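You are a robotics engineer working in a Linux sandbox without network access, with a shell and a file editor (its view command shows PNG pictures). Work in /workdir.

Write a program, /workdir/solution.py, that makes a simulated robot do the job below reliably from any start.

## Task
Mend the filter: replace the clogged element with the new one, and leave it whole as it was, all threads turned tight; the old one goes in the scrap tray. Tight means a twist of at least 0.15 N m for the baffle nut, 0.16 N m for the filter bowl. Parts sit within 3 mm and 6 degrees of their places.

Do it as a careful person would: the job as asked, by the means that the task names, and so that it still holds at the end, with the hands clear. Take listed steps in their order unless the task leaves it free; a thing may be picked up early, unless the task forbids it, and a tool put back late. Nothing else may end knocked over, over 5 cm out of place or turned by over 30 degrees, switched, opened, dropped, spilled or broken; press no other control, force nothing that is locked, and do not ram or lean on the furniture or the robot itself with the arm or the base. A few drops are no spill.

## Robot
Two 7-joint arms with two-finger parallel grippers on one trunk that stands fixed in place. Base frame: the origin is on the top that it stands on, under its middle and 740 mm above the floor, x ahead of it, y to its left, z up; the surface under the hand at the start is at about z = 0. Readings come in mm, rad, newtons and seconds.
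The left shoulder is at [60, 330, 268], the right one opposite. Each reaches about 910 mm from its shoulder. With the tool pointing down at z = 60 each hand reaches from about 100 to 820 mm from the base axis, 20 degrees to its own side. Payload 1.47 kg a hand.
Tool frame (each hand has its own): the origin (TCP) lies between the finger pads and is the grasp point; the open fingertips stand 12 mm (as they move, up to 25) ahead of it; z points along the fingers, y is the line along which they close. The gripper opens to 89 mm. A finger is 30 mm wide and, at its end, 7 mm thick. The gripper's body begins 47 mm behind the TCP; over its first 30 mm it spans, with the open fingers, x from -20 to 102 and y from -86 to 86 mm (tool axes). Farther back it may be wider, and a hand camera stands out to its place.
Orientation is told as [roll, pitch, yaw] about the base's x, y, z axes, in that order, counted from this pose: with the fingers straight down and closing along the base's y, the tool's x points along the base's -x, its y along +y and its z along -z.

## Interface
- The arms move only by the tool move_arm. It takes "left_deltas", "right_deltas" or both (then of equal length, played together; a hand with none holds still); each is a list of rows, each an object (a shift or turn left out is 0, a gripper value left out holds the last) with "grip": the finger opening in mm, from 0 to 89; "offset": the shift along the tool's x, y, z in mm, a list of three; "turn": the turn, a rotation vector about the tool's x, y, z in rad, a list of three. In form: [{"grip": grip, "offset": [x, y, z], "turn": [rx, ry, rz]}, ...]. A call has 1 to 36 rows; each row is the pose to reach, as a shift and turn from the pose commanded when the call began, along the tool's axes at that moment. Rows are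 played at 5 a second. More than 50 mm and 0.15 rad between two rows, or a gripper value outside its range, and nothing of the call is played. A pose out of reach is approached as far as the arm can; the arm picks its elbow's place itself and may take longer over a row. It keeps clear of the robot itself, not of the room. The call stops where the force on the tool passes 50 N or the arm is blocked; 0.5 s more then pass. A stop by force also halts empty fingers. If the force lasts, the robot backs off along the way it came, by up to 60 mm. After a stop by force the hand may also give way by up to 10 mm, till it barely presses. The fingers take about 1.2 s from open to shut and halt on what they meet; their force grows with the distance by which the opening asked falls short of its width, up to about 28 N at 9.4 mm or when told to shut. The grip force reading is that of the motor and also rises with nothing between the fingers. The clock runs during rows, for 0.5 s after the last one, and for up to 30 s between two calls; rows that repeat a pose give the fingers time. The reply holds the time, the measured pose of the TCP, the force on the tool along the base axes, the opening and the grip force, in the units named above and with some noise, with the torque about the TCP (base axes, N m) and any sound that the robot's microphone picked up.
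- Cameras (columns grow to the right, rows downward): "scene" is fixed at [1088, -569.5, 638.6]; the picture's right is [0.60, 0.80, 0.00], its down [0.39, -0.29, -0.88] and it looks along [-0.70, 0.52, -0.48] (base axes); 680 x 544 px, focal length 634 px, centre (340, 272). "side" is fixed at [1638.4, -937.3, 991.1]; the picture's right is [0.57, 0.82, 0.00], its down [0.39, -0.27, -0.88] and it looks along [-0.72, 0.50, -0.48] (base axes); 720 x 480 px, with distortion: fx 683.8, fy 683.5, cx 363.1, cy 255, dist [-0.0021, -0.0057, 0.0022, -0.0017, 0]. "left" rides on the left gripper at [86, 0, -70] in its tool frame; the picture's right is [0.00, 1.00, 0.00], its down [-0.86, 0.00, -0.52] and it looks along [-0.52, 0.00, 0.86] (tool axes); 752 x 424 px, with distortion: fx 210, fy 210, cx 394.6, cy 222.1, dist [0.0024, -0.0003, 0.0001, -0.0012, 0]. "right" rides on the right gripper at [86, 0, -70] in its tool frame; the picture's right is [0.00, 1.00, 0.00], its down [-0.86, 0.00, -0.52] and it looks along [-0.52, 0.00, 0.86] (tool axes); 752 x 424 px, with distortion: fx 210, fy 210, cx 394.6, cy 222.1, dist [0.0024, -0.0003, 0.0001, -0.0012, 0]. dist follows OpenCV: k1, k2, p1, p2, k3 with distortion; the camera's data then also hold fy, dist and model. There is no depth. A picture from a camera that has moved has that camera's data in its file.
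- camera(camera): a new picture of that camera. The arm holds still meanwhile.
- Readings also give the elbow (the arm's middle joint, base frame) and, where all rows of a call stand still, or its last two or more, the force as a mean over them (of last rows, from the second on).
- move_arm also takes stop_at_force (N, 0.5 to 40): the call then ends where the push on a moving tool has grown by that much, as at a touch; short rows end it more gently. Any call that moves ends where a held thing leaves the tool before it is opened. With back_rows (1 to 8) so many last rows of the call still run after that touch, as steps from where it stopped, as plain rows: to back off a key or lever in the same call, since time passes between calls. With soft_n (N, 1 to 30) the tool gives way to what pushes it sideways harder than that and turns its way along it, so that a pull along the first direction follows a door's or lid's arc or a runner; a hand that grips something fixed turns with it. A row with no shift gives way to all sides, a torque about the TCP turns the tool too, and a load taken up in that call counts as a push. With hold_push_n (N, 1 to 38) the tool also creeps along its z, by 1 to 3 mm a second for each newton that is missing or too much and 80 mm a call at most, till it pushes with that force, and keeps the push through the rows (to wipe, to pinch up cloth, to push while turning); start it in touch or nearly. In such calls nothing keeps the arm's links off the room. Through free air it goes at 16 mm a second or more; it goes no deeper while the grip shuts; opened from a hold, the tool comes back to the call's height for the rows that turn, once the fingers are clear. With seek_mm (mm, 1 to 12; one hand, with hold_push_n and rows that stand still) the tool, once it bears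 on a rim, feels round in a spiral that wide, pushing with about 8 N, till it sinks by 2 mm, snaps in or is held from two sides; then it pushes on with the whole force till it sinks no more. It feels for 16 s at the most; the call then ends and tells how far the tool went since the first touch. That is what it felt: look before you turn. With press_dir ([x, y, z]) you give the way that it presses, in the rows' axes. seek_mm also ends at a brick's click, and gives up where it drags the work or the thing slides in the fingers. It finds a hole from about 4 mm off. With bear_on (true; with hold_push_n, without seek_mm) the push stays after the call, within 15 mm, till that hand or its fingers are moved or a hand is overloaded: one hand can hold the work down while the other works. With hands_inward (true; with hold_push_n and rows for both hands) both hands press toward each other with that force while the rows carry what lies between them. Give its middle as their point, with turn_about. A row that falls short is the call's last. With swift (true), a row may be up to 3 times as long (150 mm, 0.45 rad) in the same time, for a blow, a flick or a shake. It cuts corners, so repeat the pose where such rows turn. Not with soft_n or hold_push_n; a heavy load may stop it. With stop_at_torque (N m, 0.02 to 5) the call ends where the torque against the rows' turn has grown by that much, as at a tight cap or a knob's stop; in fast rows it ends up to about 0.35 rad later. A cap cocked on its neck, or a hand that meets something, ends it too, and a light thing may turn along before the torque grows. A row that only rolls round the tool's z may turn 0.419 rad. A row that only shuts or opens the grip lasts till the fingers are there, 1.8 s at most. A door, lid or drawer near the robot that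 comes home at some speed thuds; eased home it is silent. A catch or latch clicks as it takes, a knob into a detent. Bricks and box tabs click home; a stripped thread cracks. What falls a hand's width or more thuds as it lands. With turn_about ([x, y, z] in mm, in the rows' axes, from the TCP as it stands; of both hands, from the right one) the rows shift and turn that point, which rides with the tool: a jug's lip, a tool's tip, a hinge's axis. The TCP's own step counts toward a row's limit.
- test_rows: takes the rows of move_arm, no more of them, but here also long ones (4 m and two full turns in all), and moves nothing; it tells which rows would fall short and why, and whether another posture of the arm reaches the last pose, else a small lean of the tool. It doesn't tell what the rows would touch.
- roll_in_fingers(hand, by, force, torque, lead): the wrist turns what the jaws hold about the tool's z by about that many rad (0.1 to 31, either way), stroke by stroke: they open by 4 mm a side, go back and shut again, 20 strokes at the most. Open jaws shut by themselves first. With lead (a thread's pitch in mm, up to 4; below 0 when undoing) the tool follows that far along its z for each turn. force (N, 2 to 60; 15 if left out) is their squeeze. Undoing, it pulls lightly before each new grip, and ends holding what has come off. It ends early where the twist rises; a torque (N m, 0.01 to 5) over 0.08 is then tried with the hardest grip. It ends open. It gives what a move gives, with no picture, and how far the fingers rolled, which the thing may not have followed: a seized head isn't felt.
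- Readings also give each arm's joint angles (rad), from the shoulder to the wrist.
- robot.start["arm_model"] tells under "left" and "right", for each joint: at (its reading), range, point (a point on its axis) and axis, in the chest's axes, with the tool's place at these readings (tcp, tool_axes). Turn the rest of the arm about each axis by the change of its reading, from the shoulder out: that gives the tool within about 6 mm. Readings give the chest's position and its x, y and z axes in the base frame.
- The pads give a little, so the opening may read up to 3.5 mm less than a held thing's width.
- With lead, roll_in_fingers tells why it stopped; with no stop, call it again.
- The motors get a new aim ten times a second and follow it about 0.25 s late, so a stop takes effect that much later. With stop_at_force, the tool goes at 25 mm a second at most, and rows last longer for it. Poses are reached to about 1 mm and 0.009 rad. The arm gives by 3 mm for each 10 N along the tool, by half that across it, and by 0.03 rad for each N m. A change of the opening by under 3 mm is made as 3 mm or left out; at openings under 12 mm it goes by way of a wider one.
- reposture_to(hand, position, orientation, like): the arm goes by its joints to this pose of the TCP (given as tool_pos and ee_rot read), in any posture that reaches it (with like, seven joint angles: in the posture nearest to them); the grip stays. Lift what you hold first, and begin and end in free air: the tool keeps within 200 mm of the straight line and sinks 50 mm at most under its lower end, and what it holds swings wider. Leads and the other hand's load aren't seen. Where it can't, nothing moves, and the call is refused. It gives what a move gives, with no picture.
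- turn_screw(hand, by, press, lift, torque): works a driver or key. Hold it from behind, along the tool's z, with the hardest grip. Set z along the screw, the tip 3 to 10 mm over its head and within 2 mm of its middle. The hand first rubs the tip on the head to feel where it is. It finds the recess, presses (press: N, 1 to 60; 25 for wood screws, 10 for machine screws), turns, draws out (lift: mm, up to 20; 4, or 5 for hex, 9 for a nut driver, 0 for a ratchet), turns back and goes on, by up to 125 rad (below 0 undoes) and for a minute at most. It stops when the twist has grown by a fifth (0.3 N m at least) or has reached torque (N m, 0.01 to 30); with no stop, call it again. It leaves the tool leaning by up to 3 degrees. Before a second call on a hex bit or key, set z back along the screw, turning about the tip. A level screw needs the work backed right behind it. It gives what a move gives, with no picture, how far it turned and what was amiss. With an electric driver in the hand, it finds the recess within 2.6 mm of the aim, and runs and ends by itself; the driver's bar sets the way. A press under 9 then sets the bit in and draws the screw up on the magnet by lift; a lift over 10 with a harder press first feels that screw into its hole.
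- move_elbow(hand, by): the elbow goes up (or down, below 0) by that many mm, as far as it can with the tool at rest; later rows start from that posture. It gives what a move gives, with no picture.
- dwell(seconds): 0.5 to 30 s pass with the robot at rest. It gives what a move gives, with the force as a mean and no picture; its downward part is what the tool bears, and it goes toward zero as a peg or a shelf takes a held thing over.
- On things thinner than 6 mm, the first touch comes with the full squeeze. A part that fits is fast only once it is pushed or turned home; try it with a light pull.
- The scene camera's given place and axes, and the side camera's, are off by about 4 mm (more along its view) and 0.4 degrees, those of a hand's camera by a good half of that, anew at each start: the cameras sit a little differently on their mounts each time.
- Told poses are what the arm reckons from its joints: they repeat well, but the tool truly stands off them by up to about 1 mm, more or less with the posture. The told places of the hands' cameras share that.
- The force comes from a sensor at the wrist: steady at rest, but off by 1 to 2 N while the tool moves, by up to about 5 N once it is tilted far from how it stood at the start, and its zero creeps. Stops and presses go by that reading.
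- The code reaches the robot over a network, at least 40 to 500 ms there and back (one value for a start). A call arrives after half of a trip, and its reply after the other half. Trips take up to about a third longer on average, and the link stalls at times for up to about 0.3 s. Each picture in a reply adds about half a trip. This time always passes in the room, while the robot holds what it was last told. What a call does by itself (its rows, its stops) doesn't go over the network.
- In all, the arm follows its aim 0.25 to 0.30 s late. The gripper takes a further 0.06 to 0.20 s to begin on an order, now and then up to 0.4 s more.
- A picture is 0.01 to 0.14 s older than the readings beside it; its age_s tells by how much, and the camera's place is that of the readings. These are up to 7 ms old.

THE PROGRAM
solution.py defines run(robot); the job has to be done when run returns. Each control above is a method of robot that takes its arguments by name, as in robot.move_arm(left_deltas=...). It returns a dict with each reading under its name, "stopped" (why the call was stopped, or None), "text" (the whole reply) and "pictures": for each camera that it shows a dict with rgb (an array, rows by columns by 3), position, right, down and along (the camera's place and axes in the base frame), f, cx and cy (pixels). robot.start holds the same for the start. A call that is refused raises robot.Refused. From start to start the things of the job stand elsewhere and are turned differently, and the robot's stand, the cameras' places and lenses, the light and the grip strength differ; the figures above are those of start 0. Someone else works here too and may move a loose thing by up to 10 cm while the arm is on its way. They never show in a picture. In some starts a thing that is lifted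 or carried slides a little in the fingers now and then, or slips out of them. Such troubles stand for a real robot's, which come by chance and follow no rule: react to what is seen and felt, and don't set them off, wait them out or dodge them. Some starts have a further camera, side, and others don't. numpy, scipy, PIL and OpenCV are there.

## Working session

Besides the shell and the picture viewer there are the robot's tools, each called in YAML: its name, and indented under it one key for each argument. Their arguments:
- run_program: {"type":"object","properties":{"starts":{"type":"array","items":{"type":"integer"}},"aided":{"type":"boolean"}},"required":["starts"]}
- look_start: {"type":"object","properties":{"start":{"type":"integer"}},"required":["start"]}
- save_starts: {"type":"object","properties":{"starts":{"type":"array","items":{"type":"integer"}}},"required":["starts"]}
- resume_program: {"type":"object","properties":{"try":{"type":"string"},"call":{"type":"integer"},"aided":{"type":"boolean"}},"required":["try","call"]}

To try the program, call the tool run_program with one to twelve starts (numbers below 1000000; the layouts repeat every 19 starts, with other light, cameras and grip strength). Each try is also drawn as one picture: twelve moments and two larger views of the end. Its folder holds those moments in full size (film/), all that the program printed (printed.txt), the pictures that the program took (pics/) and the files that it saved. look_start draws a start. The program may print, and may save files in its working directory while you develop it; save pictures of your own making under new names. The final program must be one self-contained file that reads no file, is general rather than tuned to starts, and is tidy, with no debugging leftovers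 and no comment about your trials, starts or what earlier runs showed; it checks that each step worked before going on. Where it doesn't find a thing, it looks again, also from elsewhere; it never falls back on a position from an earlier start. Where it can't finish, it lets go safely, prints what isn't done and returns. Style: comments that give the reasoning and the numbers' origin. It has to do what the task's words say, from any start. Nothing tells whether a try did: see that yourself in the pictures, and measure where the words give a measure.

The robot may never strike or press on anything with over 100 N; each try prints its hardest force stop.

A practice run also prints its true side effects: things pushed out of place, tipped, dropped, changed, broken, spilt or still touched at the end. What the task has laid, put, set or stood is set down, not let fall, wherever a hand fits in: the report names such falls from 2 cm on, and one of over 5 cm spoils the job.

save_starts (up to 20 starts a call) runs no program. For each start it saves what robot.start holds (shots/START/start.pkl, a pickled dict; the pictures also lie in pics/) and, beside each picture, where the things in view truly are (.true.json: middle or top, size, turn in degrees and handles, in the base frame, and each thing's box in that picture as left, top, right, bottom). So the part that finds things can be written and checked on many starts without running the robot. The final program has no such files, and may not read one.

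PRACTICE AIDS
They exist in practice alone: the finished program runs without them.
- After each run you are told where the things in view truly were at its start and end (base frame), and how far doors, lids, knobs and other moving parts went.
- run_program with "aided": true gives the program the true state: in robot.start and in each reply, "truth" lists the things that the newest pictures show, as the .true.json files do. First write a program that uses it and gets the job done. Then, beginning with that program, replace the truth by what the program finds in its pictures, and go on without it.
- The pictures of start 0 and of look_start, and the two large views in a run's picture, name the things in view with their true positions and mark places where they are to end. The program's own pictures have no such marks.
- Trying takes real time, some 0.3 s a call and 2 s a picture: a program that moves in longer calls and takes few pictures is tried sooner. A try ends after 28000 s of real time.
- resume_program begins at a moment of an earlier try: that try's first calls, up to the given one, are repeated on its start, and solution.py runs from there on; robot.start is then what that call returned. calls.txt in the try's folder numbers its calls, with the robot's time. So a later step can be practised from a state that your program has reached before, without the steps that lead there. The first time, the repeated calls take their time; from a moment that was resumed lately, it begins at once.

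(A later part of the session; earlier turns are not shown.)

```bash
cd /workdir; for s in 57 63 65 74 75; do echo == $s; grep -nE -B1 "^-- roll|BREAK" runs/021_start$s/log.txt | grep -v '^--$' | cut -c1-330; done
```

```text
== 57
60-  136.0 r roll [499.8, -56.6, 128.1] roll=5.76 t=0.00 w=69.7 F=[-0.5, 0.0, -0.5] J=[0.3, 0.3, -0.1] ['fingers rolled: -12.06', 'strokes: 6']
61:-- roll right filter bowl -31 30 -> (12.06,) cpu 0.0
62-  208.8 r roll [499.8, -56.1, 137.2] roll=3.95 t=-0.02 w=46.1 F=[-0.4, -0.4, -0.7] J=[0.3, 0.2, -0.1] ['fingers rolled: -10.612', 'strokes: 6', 'stopped: it has come off its thread and is still held']
63:-- roll right filter bowl -31 30 -> (10.61,it has come off its thread and is still held) cpu 0.0
94-  308.6 r roll [499.9, -56.8, 128.0] roll=6.46 t=-0.01 w=37.3 F=[-0.4, -0.2, -0.2] J=[-0.2, 0.8, -0.4] ['fingers rolled: -15.882', 'strokes: 6']
95:-- roll right baffle nut -31 30 -> (15.88,) cpu 0.0
96-  371.0 r roll [500.1, -57.1, 130.0] roll=6.46 t=0.00 w=36.0 F=[-0.1, -0.5, 0.1] J=[-0.2, 0.9, -0.4] ['fingers rolled: -12.566', 'strokes: 5']
97:-- roll right baffle nut -31 30 -> (12.57,) cpu 0.0
98-  417.4 r roll [500.0, -57.4, 137.0] roll=6.46 t=0.00 w=23.6 F=[-0.4, -0.3, 0.1] J=[-0.3, 0.9, -0.4] ['fingers rolled: -9.425', 'strokes: 4', 'stopped: it has come off its thread and is still held']
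99:-- roll right baffle nut -31 30 -> (9.43,it has come off its thread and is still held) cpu 0.0
526-  863.7 r roll [499.1, -57.5, 127.5] roll=0.34 t=-0.01 w=36.0 F=[-0.8, -0.6, 0.4] J=[0.7, -0.1, 0.1] ['fingers rolled: 18.5', 'strokes: 7']
527:-- roll right baffle nut 31 30 -> (18.5,) cpu 0.0
528-  929.2 r roll [499.6, -57.1, 124.4] roll=0.34 t=-0.00 w=36.0 F=[-0.7, -0.8, 0.5] J=[0.6, -0.1, 0.0] ['fingers rolled: 15.708', 'strokes: 6']
529:-- roll right baffle nut 31 30 -> (15.71,) cpu 0.0
530-  964.4 r roll [499.6, -56.9, 123.9] roll=2.74 t=0.00 w=36.0 F=[-0.8, -0.8, 0.4] J=[0.4, 0.2, -0.1] ['fingers rolled: 3.578', 'strokes: 4', 'stopped: the twist at the wrist rose to the torque asked for']
531:-- roll right baffle nut 31 30 -> (3.58,the twist at the wrist rose to the torque asked for) cpu 0.0
532-  977.4 r roll [500.2, -57.0, 123.9] roll=2.57 t=0.01 w=36.0 F=[-0.9, -0.8, 0.5] J=[0.4, 0.2, -0.1] ['fingers rolled: 0.017', 'strokes: 2', 'stopped: the twist at the wrist rose to the torque asked for']
533:-- roll right baffle nut 6 30 -> (0.02,the twist at the wrist rose to the torque asked for) cpu 0.0
607-  1109.0 r roll [500.8, -57.1, 124.4] roll=0.34 t=0.00 w=68.0 F=[-0.9, -1.1, 0.5] J=[0.6, -0.1, 0.0] ['fingers rolled: 18.5', 'strokes: 7']
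608:-- roll right filter bowl 31 30 -> (18.5,) cpu 0.0
609-  1132.1 r roll [500.6, -56.6, 124.6] roll=3.32 t=-0.01 w=68.0 F=[-0.9, -0.9, 0.7] J=[0.3, 0.3, -0.1] ['fingers rolled: 0.017', 'strokes: 2', 'stopped: the twist at the wrist rose to the torque asked for']
610:-- roll right filter bowl 31 30 -> (0.02,the twist at the wrist rose to the torque asked for) cpu 0.0
611-  1146.0 r roll [500.1, -56.4, 124.6] roll=3.15 t=-0.00 w=68.0 F=[-0.8, -0.9, 0.4] J=[0.3, 0.3, -0.1] ['fingers rolled: 0.017', 'strokes: 2', 'stopped: the twist at the wrist rose to the torque asked for']
612:-- roll right filter bowl 6 30 -> (0.02,the twist at the wrist rose to the torque asked for) cpu 0.0
695-  1258.1 r roll [499.3, -57.4, 124.8] roll=3.14 t=0.00 w=68.4 F=[-0.6, -1.4, 0.7] J=[0.3, 0.3, -0.1] ['fingers rolled: 0.0', 'strokes: 2', 'stopped: the twist at the wrist rose to the torque asked for']
696:-- roll right filter bowl -0.6 30 -> (0.0,the twist at the wrist rose to the torque asked for) cpu 0.0
697-  1271.7 r roll [499.3, -57.5, 124.8] roll=3.14 t=0.00 w=68.4 F=[-0.9, -1.3, 0.6] J=[0.3, 0.3, -0.1] ['fingers rolled: 0.0', 'strokes: 2', 'stopped: the twist at the wrist rose to the torque asked for']
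698:-- roll right filter bowl -0.6 30 -> (0.0,the twist at the wrist rose to the torque asked for) cpu 0.0
699-  1285.3 r roll [499.2, -57.5, 124.8] roll=3.14 t=0.00 w=68.8 F=[-0.9, -1.2, 0.7] J=[0.3, 0.3, -0.1] ['fingers rolled: 0.0', 'strokes: 2', 'stopped: the twist at the wrist rose to the torque asked for']
700:-- roll right filter bowl -0.6 30 -> (0.0,the twist at the wrist rose to the torque asked for) cpu 0.0
701-  1298.7 r roll [499.2, -57.6, 124.9] roll=3.15 t=0.00 w=68.8 F=[-0.6, -1.4, 1.1] J=[0.3, 0.3, -0.1] ['fingers rolled: -0.017', 'strokes: 2', 'stopped: the twist at the wrist rose to the torque asked for']
702:-- roll right filter bowl -0.6 30 -> (0.02,the twist at the wrist rose to the torque asked for) cpu 0.0
703-  1305.6 r roll [499.6, -57.8, 125.1] roll=3.75 t=0.00 w=69.7 F=[-0.8, -1.1, 0.6] J=[0.2, 0.3, -0.1] ['fingers rolled: -0.593', 'strokes: 1']
704:-- roll right filter bowl -0.6 30 -> (0.59,) cpu 0.0
705:BREAK ['filter bowl', 162.0, (0.14, 0.0, 'the twist at', 164.0), (0.17, 0.0, 'the twist at', 165.0), (0.2, 0.0, 'the twist at', 167.0), (0.23, 0.02, 'the twist at', 170.0), (0.27, 0.59, '', -156.0)]
721-  1393.2 r roll [499.8, -56.4, 130.6] roll=6.45 t=-0.00 w=69.7 F=[-0.8, -1.1, 0.9] J=[-0.2, 0.8, -0.4] ['fingers rolled: -15.882', 'strokes: 6']
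722:-- roll right filter bowl -31 30 -> (15.88,) cpu 0.0
723-  1426.7 r roll [499.0, -56.7, 137.3] roll=6.45 t=-0.01 w=46.8 F=[-1.1, -1.1, -0.2] J=[-0.2, 0.9, -0.4] ['fingers rolled: -6.283', 'strokes: 3', 'stopped: it has come off its thread and is still held']
724:-- roll right filter bowl -31 30 -> (6.28,it has come off its thread and is still held) cpu 0.0
743-  1467.1 r roll [498.8, -57.5, 125.0] roll=3.17 t=0.00 w=36.0 F=[-0.9, -1.0, 0.7] J=[0.1, 0.5, -0.2] ['fingers rolled: -0.017', 'strokes: 2', 'stopped: the twist at the wrist rose to the torque asked for']
744:-- roll right baffle nut -0.6 30 -> (0.02,the twist at the wrist rose to the torque asked for) cpu 0.0
745-  1480.0 r roll [499.1, -57.3, 124.8] roll=3.20 t=0.00 w=36.0 F=[-1.0, -0.9, 0.7] J=[0.1, 0.5, -0.2] ['fingers rolled: 0.0', 'strokes: 2', 'stopped: the twist at the wrist rose to the torque asked for']
746:-- roll right baffle nut -0.6 30 -> (0.0,the twist at the wrist rose to the torque asked for) cpu 0.0
747-  1493.0 r roll [499.4, -56.9, 124.8] roll=3.22 t=0.00 w=36.0 F=[-1.2, -0.9, 0.8] J=[0.1, 0.5, -0.2] ['fingers rolled: 0.0', 'strokes: 2', 'stopped: the twist at the wrist rose to the torque asked for']
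748:-- roll right baffle nut -0.6 30 -> (0.0,the twist at the wrist rose to the torque asked for) cpu 0.0
749-  1499.7 r roll [499.6, -57.0, 124.7] roll=3.82 t=0.00 w=36.0 F=[-1.3, -0.8, 0.4] J=[0.1, 0.5, -0.2] ['fingers rolled: -0.593', 'strokes: 1']
750:-- roll right baffle nut -0.6 30 -> (0.59,) cpu 0.0
751:BREAK ['baffle nut', 143.0, (0.14, 0.02, 'the twist at', 143.0), (0.17, 0.0, 'the twist at', 145.0), (0.2, 0.0, 'the twist at', 146.0), (0.23, 0.59, '', 179.0)]
== 63
60-  135.3 r roll [192.7, -150.1, 130.3] roll=6.81 t=-0.00 w=70.0 F=[0.2, -0.1, 0.0] J=[1.7, -0.8, -0.7] ['fingers rolled: -13.107', 'strokes: 6']
61:-- roll right filter bowl -31 30 -> (13.11,) cpu 0.0
62-  193.7 r roll [192.2, -150.5, 137.5] roll=7.14 t=-0.00 w=46.0 F=[0.2, -0.4, -0.6] J=[2.1, -1.0, -1.1] ['fingers rolled: -9.442', 'strokes: 6', 'stopped: it has come off its thread and is still held']
63:-- roll right filter bowl -31 30 -> (9.44,it has come off its thread and is still held) cpu 0.0
94-  308.7 r roll [193.0, -150.2, 126.9] roll=6.81 t=-0.00 w=36.0 F=[-0.1, -0.2, -0.3] J=[1.7, -0.8, -0.8] ['fingers rolled: -16.249', 'strokes: 7']
95:-- roll right baffle nut -31 30 -> (16.25,) cpu 0.0
96-  370.9 r roll [192.7, -150.4, 128.7] roll=6.80 t=0.01 w=36.0 F=[0.3, -0.4, 0.0] J=[1.7, -0.8, -0.7] ['fingers rolled: -12.566', 'strokes: 5']
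97:-- roll right baffle nut -31 30 -> (12.57,) cpu 0.0
98-  417.3 r roll [193.1, -149.7, 135.0] roll=6.98 t=0.01 w=23.6 F=[0.2, -0.2, -0.2] J=[2.0, -1.0, -0.9] ['fingers rolled: -9.599', 'strokes: 4', 'stopped: it has come off its thread and is still held']
99:-- roll right baffle nut -31 30 -> (9.6,it has come off its thread and is still held) cpu 0.0
205-  589.4 r roll [193.1, -150.3, 128.4] roll=-0.54 t=0.01 w=36.0 F=[0.0, -0.2, 0.0] J=[0.1, 0.9, 0.8] ['fingers rolled: 19.373', 'strokes: 7']
206:-- roll right baffle nut 31 30 -> (19.37,) cpu 0.0
207-  653.2 r roll [192.7, -150.4, 125.1] roll=-0.55 t=0.01 w=36.0 F=[0.0, 0.1, 0.2] J=[0.1, 0.9, 0.8] ['fingers rolled: 15.708', 'strokes: 6']
208:-- roll right baffle nut 31 30 -> (15.71,) cpu 0.0
209-  679.1 r roll [193.0, -150.6, 124.3] roll=0.49 t=-0.01 w=36.8 F=[0.2, -0.2, 0.0] J=[0.3, 0.7, 0.6] ['fingers rolled: 2.321', 'strokes: 3', 'stopped: the twist at the wrist rose to the torque asked for']
210:-- roll right baffle nut 31 30 -> (2.32,the twist at the wrist rose to the torque asked for) cpu 0.0
211-  706.7 r roll [193.2, -149.2, 124.6] roll=0.47 t=-0.01 w=37.2 F=[0.2, 0.0, 0.0] J=[0.3, 0.7, 0.6] ['fingers rolled: 1.885', 'strokes: 4', 'stopped: the twist at the wrist rose to the torque asked for']
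212:-- roll right baffle nut 6 30 -> (1.88,the twist at the wrist rose to the torque asked for) cpu 0.0
247-  821.3 r roll [193.4, -150.1, 126.3] roll=0.82 t=-0.01 w=68.0 F=[0.2, 0.1, 0.1] J=[0.3, 0.7, 0.7] ['fingers rolled: 18.658', 'strokes: 8', 'stopped: the twist at the wrist rose to the torque asked for']
248:-- roll right filter bowl 31 30 -> (18.66,the twist at the wrist rose to the torque asked for) cpu 0.0
249-  835.1 r roll [193.3, -149.9, 126.4] roll=0.65 t=-0.01 w=68.4 F=[0.2, 0.0, 0.0] J=[0.2, 0.8, 0.7] ['fingers rolled: 0.017', 'strokes: 2', 'stopped: the twist at the wrist rose to the torque asked for']
250:-- roll right filter bowl 6 30 -> (0.02,the twist at the wrist rose to the torque asked for) cpu 0.0
324-  939.4 r roll [192.7, -150.7, 125.1] roll=3.14 t=0.00 w=70.0 F=[0.4, 0.1, -0.1] J=[0.7, 0.2, 0.2] ['fingers rolled: 0.0', 'strokes: 2', 'stopped: the twist at the wrist rose to the torque asked for']
325:-- roll right filter bowl -0.6 30 -> (0.0,the twist at the wrist rose to the torque asked for) cpu 0.0
326-  952.6 r roll [192.7, -150.7, 125.1] roll=3.15 t=0.00 w=69.6 F=[0.3, -0.1, -0.3] J=[0.7, 0.2, 0.2] ['fingers rolled: 0.0', 'strokes: 2', 'stopped: the twist at the wrist rose to the torque asked for']
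327:-- roll right filter bowl -0.6 30 -> (0.0,the twist at the wrist rose to the torque asked for) cpu 0.0
328-  965.9 r roll [192.7, -150.7, 125.2] roll=3.17 t=0.00 w=69.6 F=[0.2, -0.1, 0.0] J=[0.7, 0.2, 0.2] ['fingers rolled: -0.017', 'strokes: 2', 'stopped: the twist at the wrist rose to the torque asked for']
329:-- roll right filter bowl -0.6 30 -> (0.02,the twist at the wrist rose to the torque asked for) cpu 0.0
330-  981.3 r roll [192.8, -150.9, 125.7] roll=3.78 t=0.00 w=69.6 F=[0.4, 0.2, -0.2] J=[0.9, 0.1, 0.1] ['fingers rolled: -0.593', 'strokes: 2']
331:-- roll right filter bowl -0.6 30 -> (0.59,) cpu 0.0
332:BREAK ['filter bowl', -138.0, (0.14, 0.0, 'the twist at', -136.0), (0.17, 0.0, 'the twist at', -134.0), (0.2, 0.02, 'the twist at', -131.0), (0.23, 0.59, '', -95.0)]
348-  1068.4 r roll [192.9, -150.1, 131.0] roll=6.81 t=-0.00 w=69.2 F=[0.1, 0.2, -0.2] J=[1.7, -0.8, -0.7] ['fingers rolled: -16.232', 'strokes: 6']
349:-- roll right filter bowl -31 30 -> (16.23,) cpu 0.0
350-  1086.8 r roll [192.8, -150.9, 137.5] roll=6.81 t=0.00 w=46.0 F=[0.4, -0.1, -0.7] J=[1.8, -0.8, -0.8] ['fingers rolled: -3.142', 'strokes: 2', 'stopped: it has come off its thread and is still held']
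351:-- roll right filter bowl -31 30 -> (3.14,it has come off its thread and is still held) cpu 0.0
371-  1128.6 r roll [192.7, -150.9, 124.6] roll=3.14 t=0.00 w=37.6 F=[-0.1, 0.0, 0.1] J=[1.0, -0.1, -0.1] ['fingers rolled: 0.0', 'strokes: 2', 'stopped: the twist at the wrist rose to the torque asked for']
372:-- roll right baffle nut -0.6 30 -> (0.0,the twist at the wrist rose to the torque asked for) cpu 0.0
373-  1143.3 r roll [192.5, -150.6, 124.3] roll=3.73 t=0.00 w=37.2 F=[0.6, 0.0, -0.2] J=[1.0, -0.1, -0.1] ['fingers rolled: -0.593', 'strokes: 2']
374:-- roll right baffle nut -0.6 30 -> (0.59,) cpu 0.0
375:BREAK ['baffle nut', 46.0, (0.14, 0.0, 'the twist at', 46.0), (0.17, 0.59, '', 49.0)]
== 65
66-  167.8 l roll [600.4, 56.8, 129.6] roll=5.42 t=0.01 w=68.0 F=[0.2, 0.5, 0.0] J=[2.9, -2.1, -0.7] ['fingers rolled: -11.711', 'strokes: 6']
67:-- roll left filter bowl -31 30 -> (11.71,) cpu 0.0
68-  243.7 l roll [601.2, 55.0, 133.5] roll=2.66 t=-0.02 w=68.0 F=[0.1, 0.3, -0.1] J=[2.8, -1.8, -1.0] ['fingers rolled: -10.838', 'strokes: 6']
69:-- roll left filter bowl -31 30 -> (10.84,) cpu 0.0
70-  310.6 l roll [599.3, 56.2, 136.6] roll=1.33 t=0.00 w=68.8 F=[0.2, 0.1, 0.1] J=[2.8, -1.7, -1.1] ['fingers rolled: -4.922', 'strokes: 7']
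71:-- roll left filter bowl -31 30 -> (4.92,) cpu 0.0
72-  326.7 l roll [600.4, 57.7, 137.3] roll=2.14 t=-0.01 w=69.6 F=[-0.1, 0.2, -0.2] J=[2.8, -1.8, -1.0] ['fingers rolled: -0.524', 'strokes: 2', 'stopped: the twist at the wrist rose to the torque asked for']
73:-- roll left filter bowl -31 55 -> (0.52,the twist at the wrist rose to the torque asked for) cpu 0.0
74-  342.4 l roll [600.0, 57.2, 137.3] roll=2.61 t=-0.01 w=68.8 F=[0.1, 0.1, 0.1] J=[2.8, -1.8, -1.0] ['fingers rolled: -0.175', 'strokes: 2', 'stopped: the twist at the wrist rose to the torque asked for']
75:-- roll left filter bowl -31 55 -> (0.18,the twist at the wrist rose to the torque asked for) cpu 0.0
76-  357.7 l roll [599.5, 56.8, 137.6] roll=3.11 t=-0.01 w=68.8 F=[0.1, 0.3, 0.1] J=[2.8, -1.9, -0.9] ['fingers rolled: -0.262', 'strokes: 2', 'stopped: the twist at the wrist rose to the torque asked for']
77:-- roll left filter bowl -31 55 -> (0.26,the twist at the wrist rose to the torque asked for) cpu 0.0
78-  372.4 l roll [599.1, 56.7, 137.6] roll=3.53 t=-0.01 w=70.0 F=[0.4, 0.6, -0.1] J=[2.8, -1.9, -0.9] ['fingers rolled: -0.175', 'strokes: 2', 'stopped: the twist at the wrist rose to the torque asked for']
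79:-- roll left filter bowl -31 55 -> (0.18,the twist at the wrist rose to the torque asked for) cpu 0.0
80-  386.9 l roll [598.7, 55.9, 137.6] roll=3.99 t=-0.01 w=69.6 F=[0.1, 0.4, -0.3] J=[2.8, -2.0, -0.8] ['fingers rolled: -0.175', 'strokes: 2', 'stopped: the twist at the wrist rose to the torque asked for']
81:-- roll left filter bowl -31 55 -> (0.18,the twist at the wrist rose to the torque asked for) cpu 0.0
82-  404.9 l roll [599.5, 63.7, 138.1] roll=5.26 t=0.00 w=69.6 F=[0.2, 0.2, -0.1] J=[2.9, -2.2, -0.7] ['fingers rolled: -0.89', 'strokes: 2', 'stopped: the twist at the wrist rose to the torque asked for']
83:-- roll left filter bowl -31 55 -> (0.89,the twist at the wrist rose to the torque asked for) cpu 0.0
84-  430.5 l roll [600.6, 59.6, 139.4] roll=1.69 t=0.00 w=68.8 F=[0.0, 0.2, -0.2] J=[2.7, -1.7, -1.1] ['fingers rolled: -0.559', 'strokes: 2', 'stopped: the twist at the wrist rose to the torque asked for']
85:-- roll left filter bowl -31 55 -> (0.56,the twist at the wrist rose to the torque asked for) cpu 0.0
104-  523.4 l roll [600.0, 55.9, 137.6] roll=5.34 t=-0.00 w=69.6 F=[0.1, 0.6, 0.1] J=[2.9, -2.1, -0.7] ['fingers rolled: -11.711', 'strokes: 6']
105:-- roll left filter bowl -31 30 -> (11.71,) cpu 0.0
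106-  599.6 l roll [597.9, 52.9, 139.7] roll=1.58 t=0.01 w=69.6 F=[0.2, 0.6, 0.5] J=[2.8, -1.7, -1.1] ['fingers rolled: -5.742', 'strokes: 7']
107:-- roll left filter bowl -31 30 -> (5.74,) cpu 0.0
< truncated lines 116-141 >
...left baffle nut -31 30 -> (15.71,) cpu 0.0
192-  1138.7 l roll [599.8, 57.0, 129.6] roll=6.28 t=-0.01 w=37.2 F=[-0.2, 0.4, 0.1] J=[0.8, -0.4, 0.2] ['fingers rolled: -12.566', 'strokes: 5']
193:-- roll left baffle nut -31 30 -> (12.57,) cpu 0.0
194-  1185.3 l roll [599.8, 56.6, 135.3] roll=6.28 t=-0.01 w=24.0 F=[-0.6, 0.4, -0.1] J=[0.8, -0.4, 0.2] ['fingers rolled: -9.425', 'strokes: 4', 'stopped: it has come off its thread and is still held']
195:-- roll left baffle nut -31 30 -> (9.43,it has come off its thread and is still held) cpu 0.0
369-  1395.1 l roll [600.4, 56.6, 124.7] roll=3.38 t=0.00 w=12.4 F=[-0.6, 0.4, 0.1] J=[0.4, 0.1, -0.1] ['fingers rolled: -0.017', 'strokes: 2', 'stopped: the twist at the wrist rose to the torque asked for']
370:-- roll left filter bowl -0.6 30 -> (0.02,the twist at the wrist rose to the torque asked for) cpu 0.0
371-  1410.4 l roll [600.5, 56.9, 124.6] roll=3.96 t=0.00 w=12.4 F=[-0.7, 0.4, 0.0] J=[0.4, 0.0, -0.0] ['fingers rolled: -0.401', 'strokes: 2', 'stopped: the twist at the wrist rose to the torque asked for']
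372:-- roll left filter bowl -0.6 30 -> (0.4,the twist at the wrist rose to the torque asked for) cpu 0.0
373-  1418.4 l roll [600.5, 57.9, 124.3] roll=4.55 t=0.00 w=12.4 F=[-0.5, 0.3, 0.3] J=[0.5, -0.1, 0.0] ['fingers rolled: -0.593', 'strokes: 1']
374:-- roll left filter bowl -0.6 30 -> (0.59,) cpu 0.0
375:BREAK ['filter bowl', 130.0, (0.14, 0.02, 'the twist at', 130.0), (0.17, 0.4, 'the twist at', 130.0), (0.2, 0.59, '', 130.0)]
417-  1486.5 l roll [601.2, 56.7, 124.4] roll=3.37 t=0.00 w=12.4 F=[-0.8, 0.7, 0.5] J=[0.4, 0.1, -0.1] ['fingers rolled: -0.017', 'strokes: 2', 'stopped: the twist at the wrist rose to the torque asked for']
418:-- roll left baffle nut -0.6 30 -> (0.02,the twist at the wrist rose to the torque asked for) cpu 0.0
419-  1500.0 l roll [601.1, 56.6, 124.1] roll=3.44 t=0.00 w=12.4 F=[-0.7, 0.6, 0.3] J=[0.4, 0.1, -0.1] ['fingers rolled: -0.017', 'strokes: 2', 'stopped: the twist at the wrist rose to the torque asked for']
420:-- roll left baffle nut -0.6 30 -> (0.02,the twist at the wrist rose to the torque asked for) cpu 0.0
421-  1508.5 l roll [601.4, 57.1, 124.1] roll=4.04 t=0.01 w=12.4 F=[-0.2, 0.8, 0.6] J=[0.5, 0.0, -0.0] ['fingers rolled: -0.593', 'strokes: 1']
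422:-- roll left baffle nut -0.6 30 -> (0.59,) cpu 0.0
423:BREAK ['baffle nut', 19.0, (0.14, 0.02, 'the twist at', 19.0), (0.17, 0.02, 'the twist at', 19.0), (0.2, 0.59, '', 19.0)]
== 74
61-  135.2 l roll [193.4, 49.6, 129.6] roll=6.64 t=0.00 w=68.0 F=[0.1, 0.0, -0.3] J=[0.1, 1.0, 0.7] ['fingers rolled: -12.933', 'strokes: 6']
62:-- roll left filter bowl -31 30 -> (12.93,) cpu 0.0
63-  167.9 l roll [193.2, 50.0, 136.3] roll=6.64 t=0.00 w=45.9 F=[0.5, -0.3, -0.3] J=[0.1, 1.0, 0.7] ['fingers rolled: -6.283', 'strokes: 3', 'stopped: it has come off its thread and is still held']
64:-- roll left filter bowl -31 30 -> (6.28,it has come off its thread and is still held) cpu 0.0
97-  270.9 l roll [193.5, 49.9, 127.3] roll=6.64 t=0.00 w=37.6 F=[0.2, -0.2, 0.0] J=[0.1, 1.0, 0.7] ['fingers rolled: -16.057', 'strokes: 6']
98:-- roll left baffle nut -31 30 -> (16.06,) cpu 0.0
99-  346.1 l roll [193.3, 49.8, 129.5] roll=6.64 t=-0.01 w=37.3 F=[0.3, -0.2, -0.3] J=[0.1, 1.0, 0.7] ['fingers rolled: -15.708', 'strokes: 6']
100:-- roll left baffle nut -31 30 -> (15.71,) cpu 0.0
101-  378.0 l roll [192.9, 50.9, 136.6] roll=6.64 t=-0.01 w=23.8 F=[0.1, -0.3, -0.4] J=[0.1, 1.0, 0.7] ['fingers rolled: -6.283', 'strokes: 3', 'stopped: it has come off its thread and is still held']
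102:-- roll left baffle nut -31 30 -> (6.28,it has come off its thread and is still held) cpu 0.0
253-  580.1 l roll [193.3, 50.6, 127.6] roll=-0.34 t=0.01 w=36.0 F=[0.6, -0.5, -0.2] J=[1.9, -0.8, -0.5] ['fingers rolled: 19.199', 'strokes: 7']
254:-- roll left baffle nut 31 30 -> (19.2,) cpu 0.0
255-  644.1 l roll [193.1, 50.1, 125.5] roll=-0.36 t=-0.00 w=36.0 F=[0.1, -0.7, -0.1] J=[2.0, -0.9, -0.6] ['fingers rolled: 15.708', 'strokes: 6']
256:-- roll left baffle nut 31 30 -> (15.71,) cpu 0.0
257-  670.4 l roll [193.1, 50.0, 124.5] roll=0.81 t=-0.01 w=37.0 F=[0.3, -0.4, 0.0] J=[1.6, -0.5, -0.3] ['fingers rolled: 2.321', 'strokes: 3', 'stopped: the twist at the wrist rose to the torque asked for']
258:-- roll left baffle nut 31 30 -> (2.32,the twist at the wrist rose to the torque asked for) cpu 0.0
259-  685.0 l roll [193.0, 50.0, 124.5] roll=1.29 t=-0.01 w=37.6 F=[0.4, -0.4, -0.2] J=[1.4, -0.3, -0.2] ['fingers rolled: 0.541', 'strokes: 2', 'stopped: the twist at the wrist rose to the torque asked for']
260:-- roll left baffle nut 6 30 -> (0.54,the twist at the wrist rose to the torque asked for) cpu 0.0
298-  796.3 l roll [193.5, 50.1, 125.5] roll=0.85 t=-0.01 w=68.6 F=[0.4, -0.4, -0.2] J=[1.7, -0.5, -0.3] ['fingers rolled: 18.326', 'strokes: 8', 'stopped: the twist at the wrist rose to the torque asked for']
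299:-- roll left filter bowl 31 30 -> (18.33,the twist at the wrist rose to the torque asked for) cpu 0.0
300-  810.0 l roll [193.7, 50.2, 125.7] roll=0.67 t=-0.01 w=69.3 F=[0.5, -0.6, -0.1] J=[1.7, -0.6, -0.3] ['fingers rolled: 0.017', 'strokes: 2', 'stopped: the twist at the wrist rose to the torque asked for']
301:-- roll left filter bowl 6 30 -> (0.02,the twist at the wrist rose to the torque asked for) cpu 0.0
376-  915.8 l roll [193.3, 50.0, 125.6] roll=3.14 t=-0.00 w=70.0 F=[0.4, -0.6, 0.2] J=[1.2, -0.0, -0.0] ['fingers rolled: 0.0', 'strokes: 2', 'stopped: the twist at the wrist rose to the torque asked for']
377:-- roll left filter bowl -0.6 30 -> (0.0,the twist at the wrist rose to the torque asked for) cpu 0.0
378-  928.7 l roll [193.4, 49.9, 125.7] roll=3.15 t=0.00 w=70.0 F=[0.4, -0.6, -0.3] J=[1.1, -0.0, -0.0] ['fingers rolled: 0.0', 'strokes: 2', 'stopped: the twist at the wrist rose to the torque asked for']
379:-- roll left filter bowl -0.6 30 -> (0.0,the twist at the wrist rose to the torque asked for) cpu 0.0
380-  942.2 l roll [193.3, 49.9, 125.9] roll=3.15 t=0.00 w=70.0 F=[0.5, -0.5, -0.4] J=[1.1, -0.0, -0.0] ['fingers rolled: 0.0', 'strokes: 2', 'stopped: the twist at the wrist rose to the torque asked for']
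381:-- roll left filter bowl -0.6 30 -> (0.0,the twist at the wrist rose to the torque asked for) cpu 0.0
382-  955.2 l roll [193.4, 49.9, 126.0] roll=3.21 t=0.00 w=70.0 F=[0.4, -0.4, -0.7] J=[1.1, 0.0, 0.0] ['fingers rolled: -0.017', 'strokes: 2', 'stopped: the twist at the wrist rose to the torque asked for']
383:-- roll left filter bowl -0.6 30 -> (0.02,the twist at the wrist rose to the torque asked for) cpu 0.0
384-  962.5 l roll [193.5, 49.8, 126.1] roll=3.81 t=0.00 w=70.0 F=[-0.1, -0.4, -0.3] J=[0.9, 0.2, 0.1] ['fingers rolled: -0.593', 'strokes: 1']
385:-- roll left filter bowl -0.6 30 -> (0.59,) cpu 0.0
386:BREAK ['filter bowl', 74.0, (0.14, 0.0, 'the twist at', 75.0), (0.17, 0.0, 'the twist at', 77.0), (0.2, 0.0, 'the twist at', 79.0), (0.23, 0.02, 'the twist at', 83.0), (0.27, 0.59, '', 118.0)]
402-  1049.7 l roll [193.4, 50.1, 130.9] roll=6.65 t=-0.00 w=68.0 F=[0.5, -0.6, -0.8] J=[0.2, 1.0, 0.7] ['fingers rolled: -16.057', 'strokes: 6']
403:-- roll left filter bowl -31 30 -> (16.06,) cpu 0.0
404-  1119.3 l roll [195.5, 50.8, 137.0] roll=4.59 t=-0.01 w=68.6 F=[0.6, -0.4, -0.3] J=[0.5, 0.6, 0.4] ['fingers rolled: -7.295', 'strokes: 7']
405:-- roll left filter bowl -31 30 -> (7.3,) cpu 0.0
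406-  1127.8 l roll [193.1, 51.0, 143.4] roll=6.69 t=0.01 w=46.9 F=[0.5, -0.4, -0.7] J=[0.1, 1.0, 0.7] ['fingers rolled: -2.094', 'strokes: 2', 'stopped: it has come off its thread and is still held']
407:-- roll left filter bowl -31 30 -> (2.09,it has come off its thread and is still held) cpu 0.0
431-  1168.4 l roll [193.4, 49.6, 125.2] roll=3.15 t=-0.00 w=37.6 F=[0.3, -0.6, -0.5] J=[0.8, 0.4, 0.2] ['fingers rolled: -0.017', 'strokes: 2', 'stopped: the twist at the wrist rose to the torque asked for']
432:-- roll left baffle nut -0.6 30 -> (0.02,the twist at the wrist rose to the torque asked for) cpu 0.0
433-  1181.7 l roll [193.6, 49.5, 124.9] roll=3.33 t=-0.00 w=37.3 F=[0.5, -0.8, -0.2] J=[0.7, 0.4, 0.2] ['fingers rolled: -0.017', 'strokes: 2', 'stopped: the twist at the wrist rose to the torque asked for']
434:-- roll left baffle nut -0.6 30 -> (0.02,the twist at the wrist rose to the torque asked for) cpu 0.0
435-  1194.3 l roll [193.8, 49.2, 124.8] roll=3.36 t=-0.00 w=36.0 F=[0.4, -0.5, -0.4] J=[0.7, 0.4, 0.2] ['fingers rolled: -0.017', 'strokes: 2', 'stopped: the twist at the wrist rose to the torque asked for']
436:-- roll left baffle nut -0.6 30 -> (0.02,the twist at the wrist rose to the torque asked for) cpu 0.0
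437-  1207.0 l roll [194.0, 48.8, 124.6] roll=3.39 t=-0.00 w=36.0 F=[0.3, -0.8, -0.7] J=[0.7, 0.4, 0.2] ['fingers rolled: -0.017', 'strokes: 2', 'stopped: the twist at the wrist rose to the torque asked for']
438:-- roll left baffle nut -0.6 30 -> (0.02,the twist at the wrist rose to the torque asked for) cpu 0.0
439-  1219.5 l roll [194.4, 48.6, 124.4] roll=3.47 t=-0.00 w=36.0 F=[0.3, -0.6, -0.5] J=[0.7, 0.4, 0.2] ['fingers rolled: -0.017', 'strokes: 2', 'stopped: the twist at the wrist rose to the torque asked for']
440:-- roll left baffle nut -0.6 30 -> (0.02,the twist at the wrist rose to the torque asked for) cpu 0.0
441-  1226.4 l roll [195.2, 49.6, 124.2] roll=4.06 t=-0.00 w=36.0 F=[0.5, -0.9, -0.2] J=[0.6, 0.5, 0.3] ['fingers rolled: -0.593', 'strokes: 1']
442:-- roll left baffle nut -0.6 30 -> (0.59,) cpu 0.0
443:BREAK ['baffle nut', 57.0, (0.14, 0.02, 'the twist at', 56.0), (0.17, 0.02, 'the twist at', 56.0), (0.2, 0.02, 'the twist at', 58.0), (0.23, 0.02, 'the twist at', 59.0), (0.27, 0.02, 'the twist at', 63.0), (0.32, 0.59, '', 96.0)]
== 75
68-  135.2 r roll [193.1, -49.4, 130.0] roll=6.64 t=-0.00 w=68.0 F=[-0.1, 0.2, -0.3] J=[2.0, -0.8, -0.5] ['fingers rolled: -12.933', 'strokes: 6']
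69:-- roll right filter bowl -31 30 -> (12.93,) cpu 0.0
70-  168.4 r roll [193.6, -50.1, 137.1] roll=6.63 t=-0.00 w=46.0 F=[-0.3, 0.0, -0.6] J=[2.0, -0.9, -0.6] ['fingers rolled: -6.283', 'strokes: 3', 'stopped: it has come off its thread and is still held']
71:-- roll right filter bowl -31 30 -> (6.28,it has come off its thread and is still held) cpu 0.0
102-  271.8 r roll [192.9, -50.0, 127.9] roll=6.64 t=-0.01 w=37.6 F=[-0.4, 0.2, -0.4] J=[1.9, -0.8, -0.5] ['fingers rolled: -16.057', 'strokes: 6']
103:-- roll right baffle nut -31 30 -> (16.06,) cpu 0.0
104-  334.9 r roll [192.9, -50.3, 129.6] roll=6.64 t=-0.01 w=37.2 F=[-0.4, 0.1, -0.3] J=[1.9, -0.8, -0.6] ['fingers rolled: -12.566', 'strokes: 5']
105:-- roll right baffle nut -31 30 -> (12.57,) cpu 0.0
106-  380.3 r roll [193.4, -50.1, 135.9] roll=6.64 t=-0.02 w=23.6 F=[-0.3, 0.3, -0.5] J=[2.0, -0.9, -0.6] ['fingers rolled: -9.425', 'strokes: 4', 'stopped: it has come off its thread and is still held']
107:-- roll right baffle nut -31 30 -> (9.43,it has come off its thread and is still held) cpu 0.0
296-  599.9 r roll [193.6, -49.3, 128.1] roll=-0.35 t=0.00 w=36.0 F=[0.0, 0.2, -0.2] J=[0.2, 1.0, 0.7] ['fingers rolled: 19.199', 'strokes: 7']
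297:-- roll right baffle nut 31 30 -> (19.2,) cpu 0.0
298-  662.8 r roll [193.6, -49.8, 125.9] roll=-0.37 t=0.00 w=36.0 F=[-0.4, 0.0, -0.4] J=[0.1, 1.0, 0.7] ['fingers rolled: 15.708', 'strokes: 6']
299:-- roll right baffle nut 31 30 -> (15.71,) cpu 0.0
300-  697.3 r roll [193.7, -49.5, 125.2] roll=2.57 t=-0.01 w=36.0 F=[-0.1, 0.1, -0.4] J=[0.7, 0.5, 0.3] ['fingers rolled: 3.194', 'strokes: 4', 'stopped: the twist at the wrist rose to the torque asked for']
301:-- roll right baffle nut 31 30 -> (3.19,the twist at the wrist rose to the torque asked for) cpu 0.0
302-  710.1 r roll [194.0, -49.4, 125.1] roll=2.41 t=-0.01 w=36.0 F=[-0.2, 0.2, -0.4] J=[0.6, 0.5, 0.3] ['fingers rolled: 0.017', 'strokes: 2', 'stopped: the twist at the wrist rose to the torque asked for']
303:-- roll right baffle nut 6 30 -> (0.02,the twist at the wrist rose to the torque asked for) cpu 0.0
421-  876.4 r roll [193.5, -49.6, 126.0] roll=1.07 t=0.01 w=68.0 F=[-0.3, 0.3, -0.5] J=[0.4, 0.7, 0.4] ['fingers rolled: 18.326', 'strokes: 8', 'stopped: the twist at the wrist rose to the torque asked for']
422:-- roll right filter bowl 31 30 -> (18.33,the twist at the wrist rose to the torque asked for) cpu 0.0
423-  889.5 r roll [193.8, -49.2, 126.0] roll=0.90 t=0.01 w=68.0 F=[-0.3, 0.3, -0.4] J=[0.4, 0.8, 0.4] ['fingers rolled: 0.017', 'strokes: 2', 'stopped: the twist at the wrist rose to the torque asked for']
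424:-- roll right filter bowl 6 30 -> (0.02,the twist at the wrist rose to the torque asked for) cpu 0.0
504-  992.1 r roll [194.0, -48.7, 125.0] roll=3.15 t=-0.00 w=68.0 F=[-0.3, 0.3, -0.4] J=[0.8, 0.4, 0.2] ['fingers rolled: 0.0', 'strokes: 2', 'stopped: the twist at the wrist rose to the torque asked for']
505:-- roll right filter bowl -0.6 30 -> (0.0,the twist at the wrist rose to the torque asked for) cpu 0.0
506-  1005.2 r roll [194.0, -48.7, 125.1] roll=3.15 t=-0.00 w=68.4 F=[-0.2, 0.3, -0.4] J=[0.8, 0.4, 0.2] ['fingers rolled: 0.0', 'strokes: 2', 'stopped: the twist at the wrist rose to the torque asked for']
507:-- roll right filter bowl -0.6 30 -> (0.0,the twist at the wrist rose to the torque asked for) cpu 0.0
508-  1018.4 r roll [194.0, -48.7, 125.1] roll=3.15 t=-0.00 w=68.4 F=[-0.3, 0.2, -0.1] J=[0.8, 0.4, 0.2] ['fingers rolled: 0.0', 'strokes: 2', 'stopped: the twist at the wrist rose to the torque asked for']
509:-- roll right filter bowl -0.6 30 -> (0.0,the twist at the wrist rose to the torque asked for) cpu 0.0
510-  1031.6 r roll [194.0, -48.6, 125.2] roll=3.20 t=-0.00 w=69.6 F=[-0.4, 0.5, -0.5] J=[0.8, 0.4, 0.2] ['fingers rolled: -0.017', 'strokes: 2', 'stopped: the twist at the wrist rose to the torque asked for']
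511:-- roll right filter bowl -0.6 30 -> (0.02,the twist at the wrist rose to the torque asked for) cpu 0.0
512-  1038.8 r roll [194.0, -48.5, 125.4] roll=3.80 t=-0.00 w=69.6 F=[-0.4, 0.3, -0.7] J=[0.9, 0.3, 0.1] ['fingers rolled: -0.593', 'strokes: 1']
513:-- roll right filter bowl -0.6 30 -> (0.59,) cpu 0.0
514:BREAK ['filter bowl', 91.0, (0.14, 0.0, 'the twist at', 93.0), (0.17, 0.0, 'the twist at', 94.0), (0.2, 0.0, 'the twist at', 96.0), (0.23, 0.02, 'the twist at', 100.0), (0.27, 0.59, '', 134.0)]
530-  1126.5 r roll [193.1, -49.5, 131.0] roll=6.64 t=0.00 w=69.6 F=[-0.4, 0.2, -0.5] J=[2.0, -0.8, -0.6] ['fingers rolled: -16.057', 'strokes: 6']
531:-- roll right filter bowl -31 30 -> (16.06,) cpu 0.0
532-  1144.8 r roll [193.4, -50.0, 136.5] roll=6.64 t=0.00 w=46.4 F=[-0.3, 0.6, -0.8] J=[2.0, -0.9, -0.6] ['fingers rolled: -3.142', 'strokes: 2', 'stopped: it has come off its thread and is still held']
533:-- roll right filter bowl -31 30 -> (3.14,it has come off its thread and is still held) cpu 0.0
553-  1177.3 r roll [194.1, -49.1, 125.1] roll=3.74 t=-0.00 w=37.6 F=[-0.5, 0.3, -0.6] J=[1.3, -0.2, -0.1] ['fingers rolled: -0.593', 'strokes: 1']
554:-- roll right baffle nut -0.6 30 -> (0.59,) cpu 0.0
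555:BREAK ['baffle nut', 58.0, (0.14, 0.59, '', 92.0)]
```

```bash
cd /workdir; sed -n 1,66p runs/021_start65/log.txt | cut -c1-190; echo ...; sed -n 86,104p runs/021_start65/log.txt | cut -c1-190
```

```text
>> survey _
  3.2 l move [399.6, 244.9, 540.1] roll=0.60 t=-0.00 w=88.8 F=[0.1, -0.2, -0.1] J=[1.7, -0.9, -0.4] 
-- go_to [399.4, 244.52, 540.0] 540.0 0.6 -> True cpu 0.0
  7.0 r move [339.7, -120.3, 540.1] roll=5.64 t=0.00 w=88.8 F=[0.0, -0.1, 0.3] J=[0.8, -0.1, -0.0] 
-- go_to [340.23, -120.31, 540.0] 540.0 5.64 -> True cpu 0.0
   shot 0
   shot 1
   search leaflet 96768 [737.22, -121.63, 0.0, 3.12, 0.0] s=0.57
   search filter 90250 [598.51, 51.17, 0.0, 0.0, 0.0] s=0.46
   search scrap tray 90828 [873.28, -10.53, 0.0, 0.13, 0.0] s=0.67
   search new element 58936 [536.7, 167.65, 0.0, 0.0, 0.0] s=0.36
  20.6 l move [597.7, 49.4, 260.4] roll=1.00 t=0.01 w=88.8 F=[0.0, 0.3, 0.3] J=[2.9, -2.1, -0.6] 
-- go_to [598.51, 51.17, 0.0, 0.0, 0.0] 260 1.0 -> True cpu 0.0
   shot 2
  26.0 l move [598.9, 51.3, 195.4] roll=2.11 t=0.00 w=88.8 F=[0.0, 0.3, -0.1] J=[2.9, -2.2, -0.6] 
-- go_to [598.51, 51.17, 0.0, 0.0, 0.0] 195 2.1 -> True cpu 0.0
   shot 3
  31.6 l move [598.1, 51.0, 245.0] roll=3.19 t=0.00 w=88.8 F=[-0.1, -0.3, -0.3] J=[3.0, -2.1, -0.6] 
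-- go_to [598.51, 51.17, 0.0, 0.0, 0.0] 245 3.2 -> True cpu 0.0
   shot 4
  37.4 l move [598.3, 51.4, 179.6] roll=4.30 t=-0.00 w=88.8 F=[0.0, -0.1, 0.2] J=[2.9, -2.2, -0.6] 
-- go_to [598.51, 51.17, 0.0, 0.0, 0.0] 180 4.3 -> True cpu 0.0
   shot 5
   search filter 250 [601.26, 52.87, 0.0, 0.0, 0.0] s=0.59
   fit filter [600.34, 56.15, 0.0, 0.01, 0.0, 2.61, -0.55, 5.67, 0.0, -0.0, -0.0] d [-0.92, 3.28, 0.0] s=0.59
>> set_aside bowl guard
>> take_off left bowl guard 0.0
-- plan _ 86.0 80.3 -> [600.34, 56.15, 116.0, 2.67, 0.0] cpu 0.0
  44.2 l move [600.9, 56.3, 202.0] roll=3.14 t=0.00 w=80.0 F=[0.0, 0.0, 0.3] J=[2.8, -2.0, -0.8] 
  45.7 l move [600.9, 56.3, 202.0] roll=3.14 t=0.00 w=80.0 F=[0.0, 0.0, 0.3] J=[2.8, -2.0, -0.8] 
  51.5 l move [600.0, 56.0, 115.9] roll=3.14 t=-0.00 w=80.0 F=[0.1, 0.3, 0.4] J=[2.8, -2.0, -0.9] 
  54.2 l move [600.3, 56.6, 116.6] roll=3.14 t=-0.00 w=54.0 F=[0.5, 0.8, 0.7] J=[2.8, -2.0, -0.9] 
  57.0 l move [599.8, 56.2, 136.3] roll=3.14 t=-0.00 w=54.0 F=[0.1, 0.0, -0.3] J=[2.8, -2.0, -0.8] ['heard: pop']
  59.9 l move [600.3, 56.9, 237.8] roll=3.14 t=0.00 w=54.0 F=[-0.2, 0.2, -0.3] J=[2.8, -1.9, -0.8] 
>> put_down left _
-- plan _ 120 66.3 -> [680.34, 256.15, 66.0, 3.02, 0.0] cpu 0.0
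  64.8 l move [680.5, 256.2, 186.2] roll=3.14 t=0.00 w=54.0 F=[-0.1, 0.1, -0.3] J=[2.6, -2.0, -0.8] 
   shot 6
   fit new element [536.7, 167.65, 0.0, 0.0, 0.0] d [0.0, 0.0, 0.0] s=0.00
   search new element 3209 [628.36, 268.91, 0.0, 0.0, 0.0] s=0.39
-- review left None -> True cpu 0.8
-- plan _ 120 66.3 -> [380.34, 56.15, 66.0, 2.43, 0.0] cpu 0.0
  72.6 l move [380.7, 55.5, 185.7] roll=3.15 t=0.00 w=54.0 F=[0.5, 0.0, 0.0] J=[2.2, -1.3, -0.6] 
   shot 7
-- review left None -> False cpu 0.0
  75.6 l move [380.0, 56.5, 96.3] roll=3.14 t=-0.00 w=54.0 F=[0.0, 0.1, -0.2] J=[2.4, -1.6, -0.8] 
  78.8 l move [380.4, 55.5, 66.5] roll=3.14 t=0.00 w=54.0 F=[0.3, 0.3, 0.7] J=[2.5, -1.8, -0.8] ["stopped in row 10 (left hand): the force on the tool changed by as much as was asked; the co
-- touch [380.34, 56.15, 66.0, 2.43, 0.0] 66.0 -> 0.5 cpu 0.0
  80.8 l move [380.4, 55.4, 66.5] roll=3.14 t=0.00 w=65.6 F=[0.1, 0.1, 0.1] J=[2.5, -1.8, -0.8] 
  83.6 l move [380.3, 56.2, 186.5] roll=3.14 t=-0.00 w=65.6 F=[0.1, 0.2, -0.2] J=[2.2, -1.3, -0.6] 
   shot 8
   fit bowl guard [381.01, 53.97, 0.0, 0.0, 0.0] d [0.59, -1.38, 0.0] s=0.54
>> set_aside filter bowl
>> take_off left filter bowl 0.0
-- plan _ 77.0 72.4 -> [600.34, 56.15, 125.0, 2.67, 0.0] cpu 0.0
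  88.2 l move [601.0, 57.1, 200.4] roll=3.14 t=0.00 w=72.0 F=[0.0, 0.2, 0.0] J=[2.8, -2.0, -0.7] 
  90.0 l move [599.9, 55.6, 179.5] roll=3.14 t=-0.01 w=71.6 F=[0.5, -0.1, 0.3] J=[2.9, -2.0, -0.8] 
  92.2 l move [599.9, 55.6, 179.7] roll=3.14 t=-0.01 w=24.0 F=[0.5, -0.1, 0.4] J=[2.9, -2.0, -0.7] 
  94.7 l move [600.9, 56.6, 163.4] roll=3.14 t=0.01 w=24.0 F=[-0.3, 0.7, 1.1] J=[2.8, -2.0, -0.8] ["stopped in row 7 (left hand): the force on the tool changed by as much as was asked; the c
-- touch [600.34, 56.15, 125.0, 2.67, 0.0] 163.5 -> -0.1 cpu 0.0
  96.2 l move [599.6, 56.1, 169.2] roll=3.14 t=0.01 w=24.0 F=[-0.2, -0.1, -0.2] J=[2.8, -2.0, -0.8] 
-- height_of left filter bowl [600.34, 56.15, 125.0, 2.67, 0.0] 11 -> -0.1 cpu 0.0
  98.7 l move [599.8, 55.9, 169.7] roll=3.14 t=-0.00 w=72.0 F=[0.0, 0.1, 0.5] J=[2.8, -2.0, -0.8] 
  102.4 l move [600.8, 55.7, 124.7] roll=3.14 t=0.01 w=72.0 F=[0.5, 0.3, 0.0] J=[2.8, -2.0, -0.8] 
  105.1 l move [600.8, 56.6, 125.0] roll=3.14 t=0.01 w=46.0 F=[3.2, 0.3, 0.1] J=[2.8, -2.0, -0.8] 
  167.8 l roll [600.4, 56.8, 129.6] roll=5.42 t=0.01 w=68.0 F=[0.2, 0.5, 0.0] J=[2.9, -2.1, -0.7] ['fingers rolled: -11.711', 'strokes: 6']
...
Setback: the filter bowl doesn't come off its thread.
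>> back_off
  432.4 l move [600.6, 59.6, 139.3] roll=1.69 t=0.00 w=82.8 F=[0.0, 0.2, -0.1] J=[2.7, -1.7, -1.1] 
  435.4 l move [600.5, 59.2, 250.5] roll=1.69 t=0.00 w=82.8 F=[0.1, 0.3, -0.4] J=[2.8, -1.6, -1.0] 
>> set_aside filter bowl
>> take_off left filter bowl 0.0
-- plan _ 77.0 72.4 -> [600.34, 56.15, 125.0, 2.67, 0.0] cpu 0.0
  441.0 l move [601.0, 56.7, 201.9] roll=3.14 t=-0.01 w=72.8 F=[0.0, 0.4, 0.2] J=[2.8, -1.8, -0.9] 
  442.7 l move [599.9, 56.0, 179.4] roll=3.14 t=0.01 w=72.8 F=[0.0, -0.2, -0.2] J=[2.8, -1.9, -0.9] 
  445.0 l move [599.7, 56.1, 179.3] roll=3.14 t=0.01 w=24.0 F=[-0.1, -0.1, -0.3] J=[2.8, -1.9, -0.9] 
  446.9 l move [601.1, 56.6, 169.3] roll=3.14 t=-0.01 w=24.0 F=[-0.3, 0.8, 0.6] J=[2.8, -1.9, -0.9] ["stopped in row 5 (left hand): the force on the tool changed by as much as was asked; the
  448.6 l move [600.2, 56.1, 169.4] roll=3.14 t=0.00 w=24.0 F=[-0.2, 0.9, 0.4] J=[2.8, -1.9, -0.9] ["stopped in row 2 (left hand): the force on the tool changed by as much as was asked; the 
-- touch [600.34, 56.15, 125.0, 2.67, 0.0] 163.5 -> 5.9 cpu 0.0
  450.1 l move [600.0, 55.6, 175.5] roll=3.14 t=0.00 w=24.0 F=[0.2, 0.3, 0.0] J=[2.8, -1.9, -0.9] 
-- height_of left filter bowl [600.34, 56.15, 125.0, 2.67, 0.0] 11 -> 5.9 cpu 0.0
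  452.5 l move [599.9, 55.6, 175.5] roll=3.14 t=0.00 w=72.4 F=[0.2, 0.4, 0.2] J=[2.8, -1.9, -0.9] 
  456.2 l move [600.3, 56.0, 130.7] roll=3.14 t=0.00 w=72.4 F=[0.5, 0.1, 0.1] J=[2.8, -1.9, -0.9] 
  458.6 l move [600.5, 56.6, 131.2] roll=3.14 t=0.01 w=46.8 F=[-0.4, 0.7, 0.3] J=[2.8, -1.9, -0.9] 
  523.4 l roll [600.0, 55.9, 137.6] roll=5.34 t=-0.00 w=69.6 F=[0.1, 0.6, 0.1] J=[2.9, -2.1, -0.7] ['fingers rolled: -11.711', 'strokes: 6']
```

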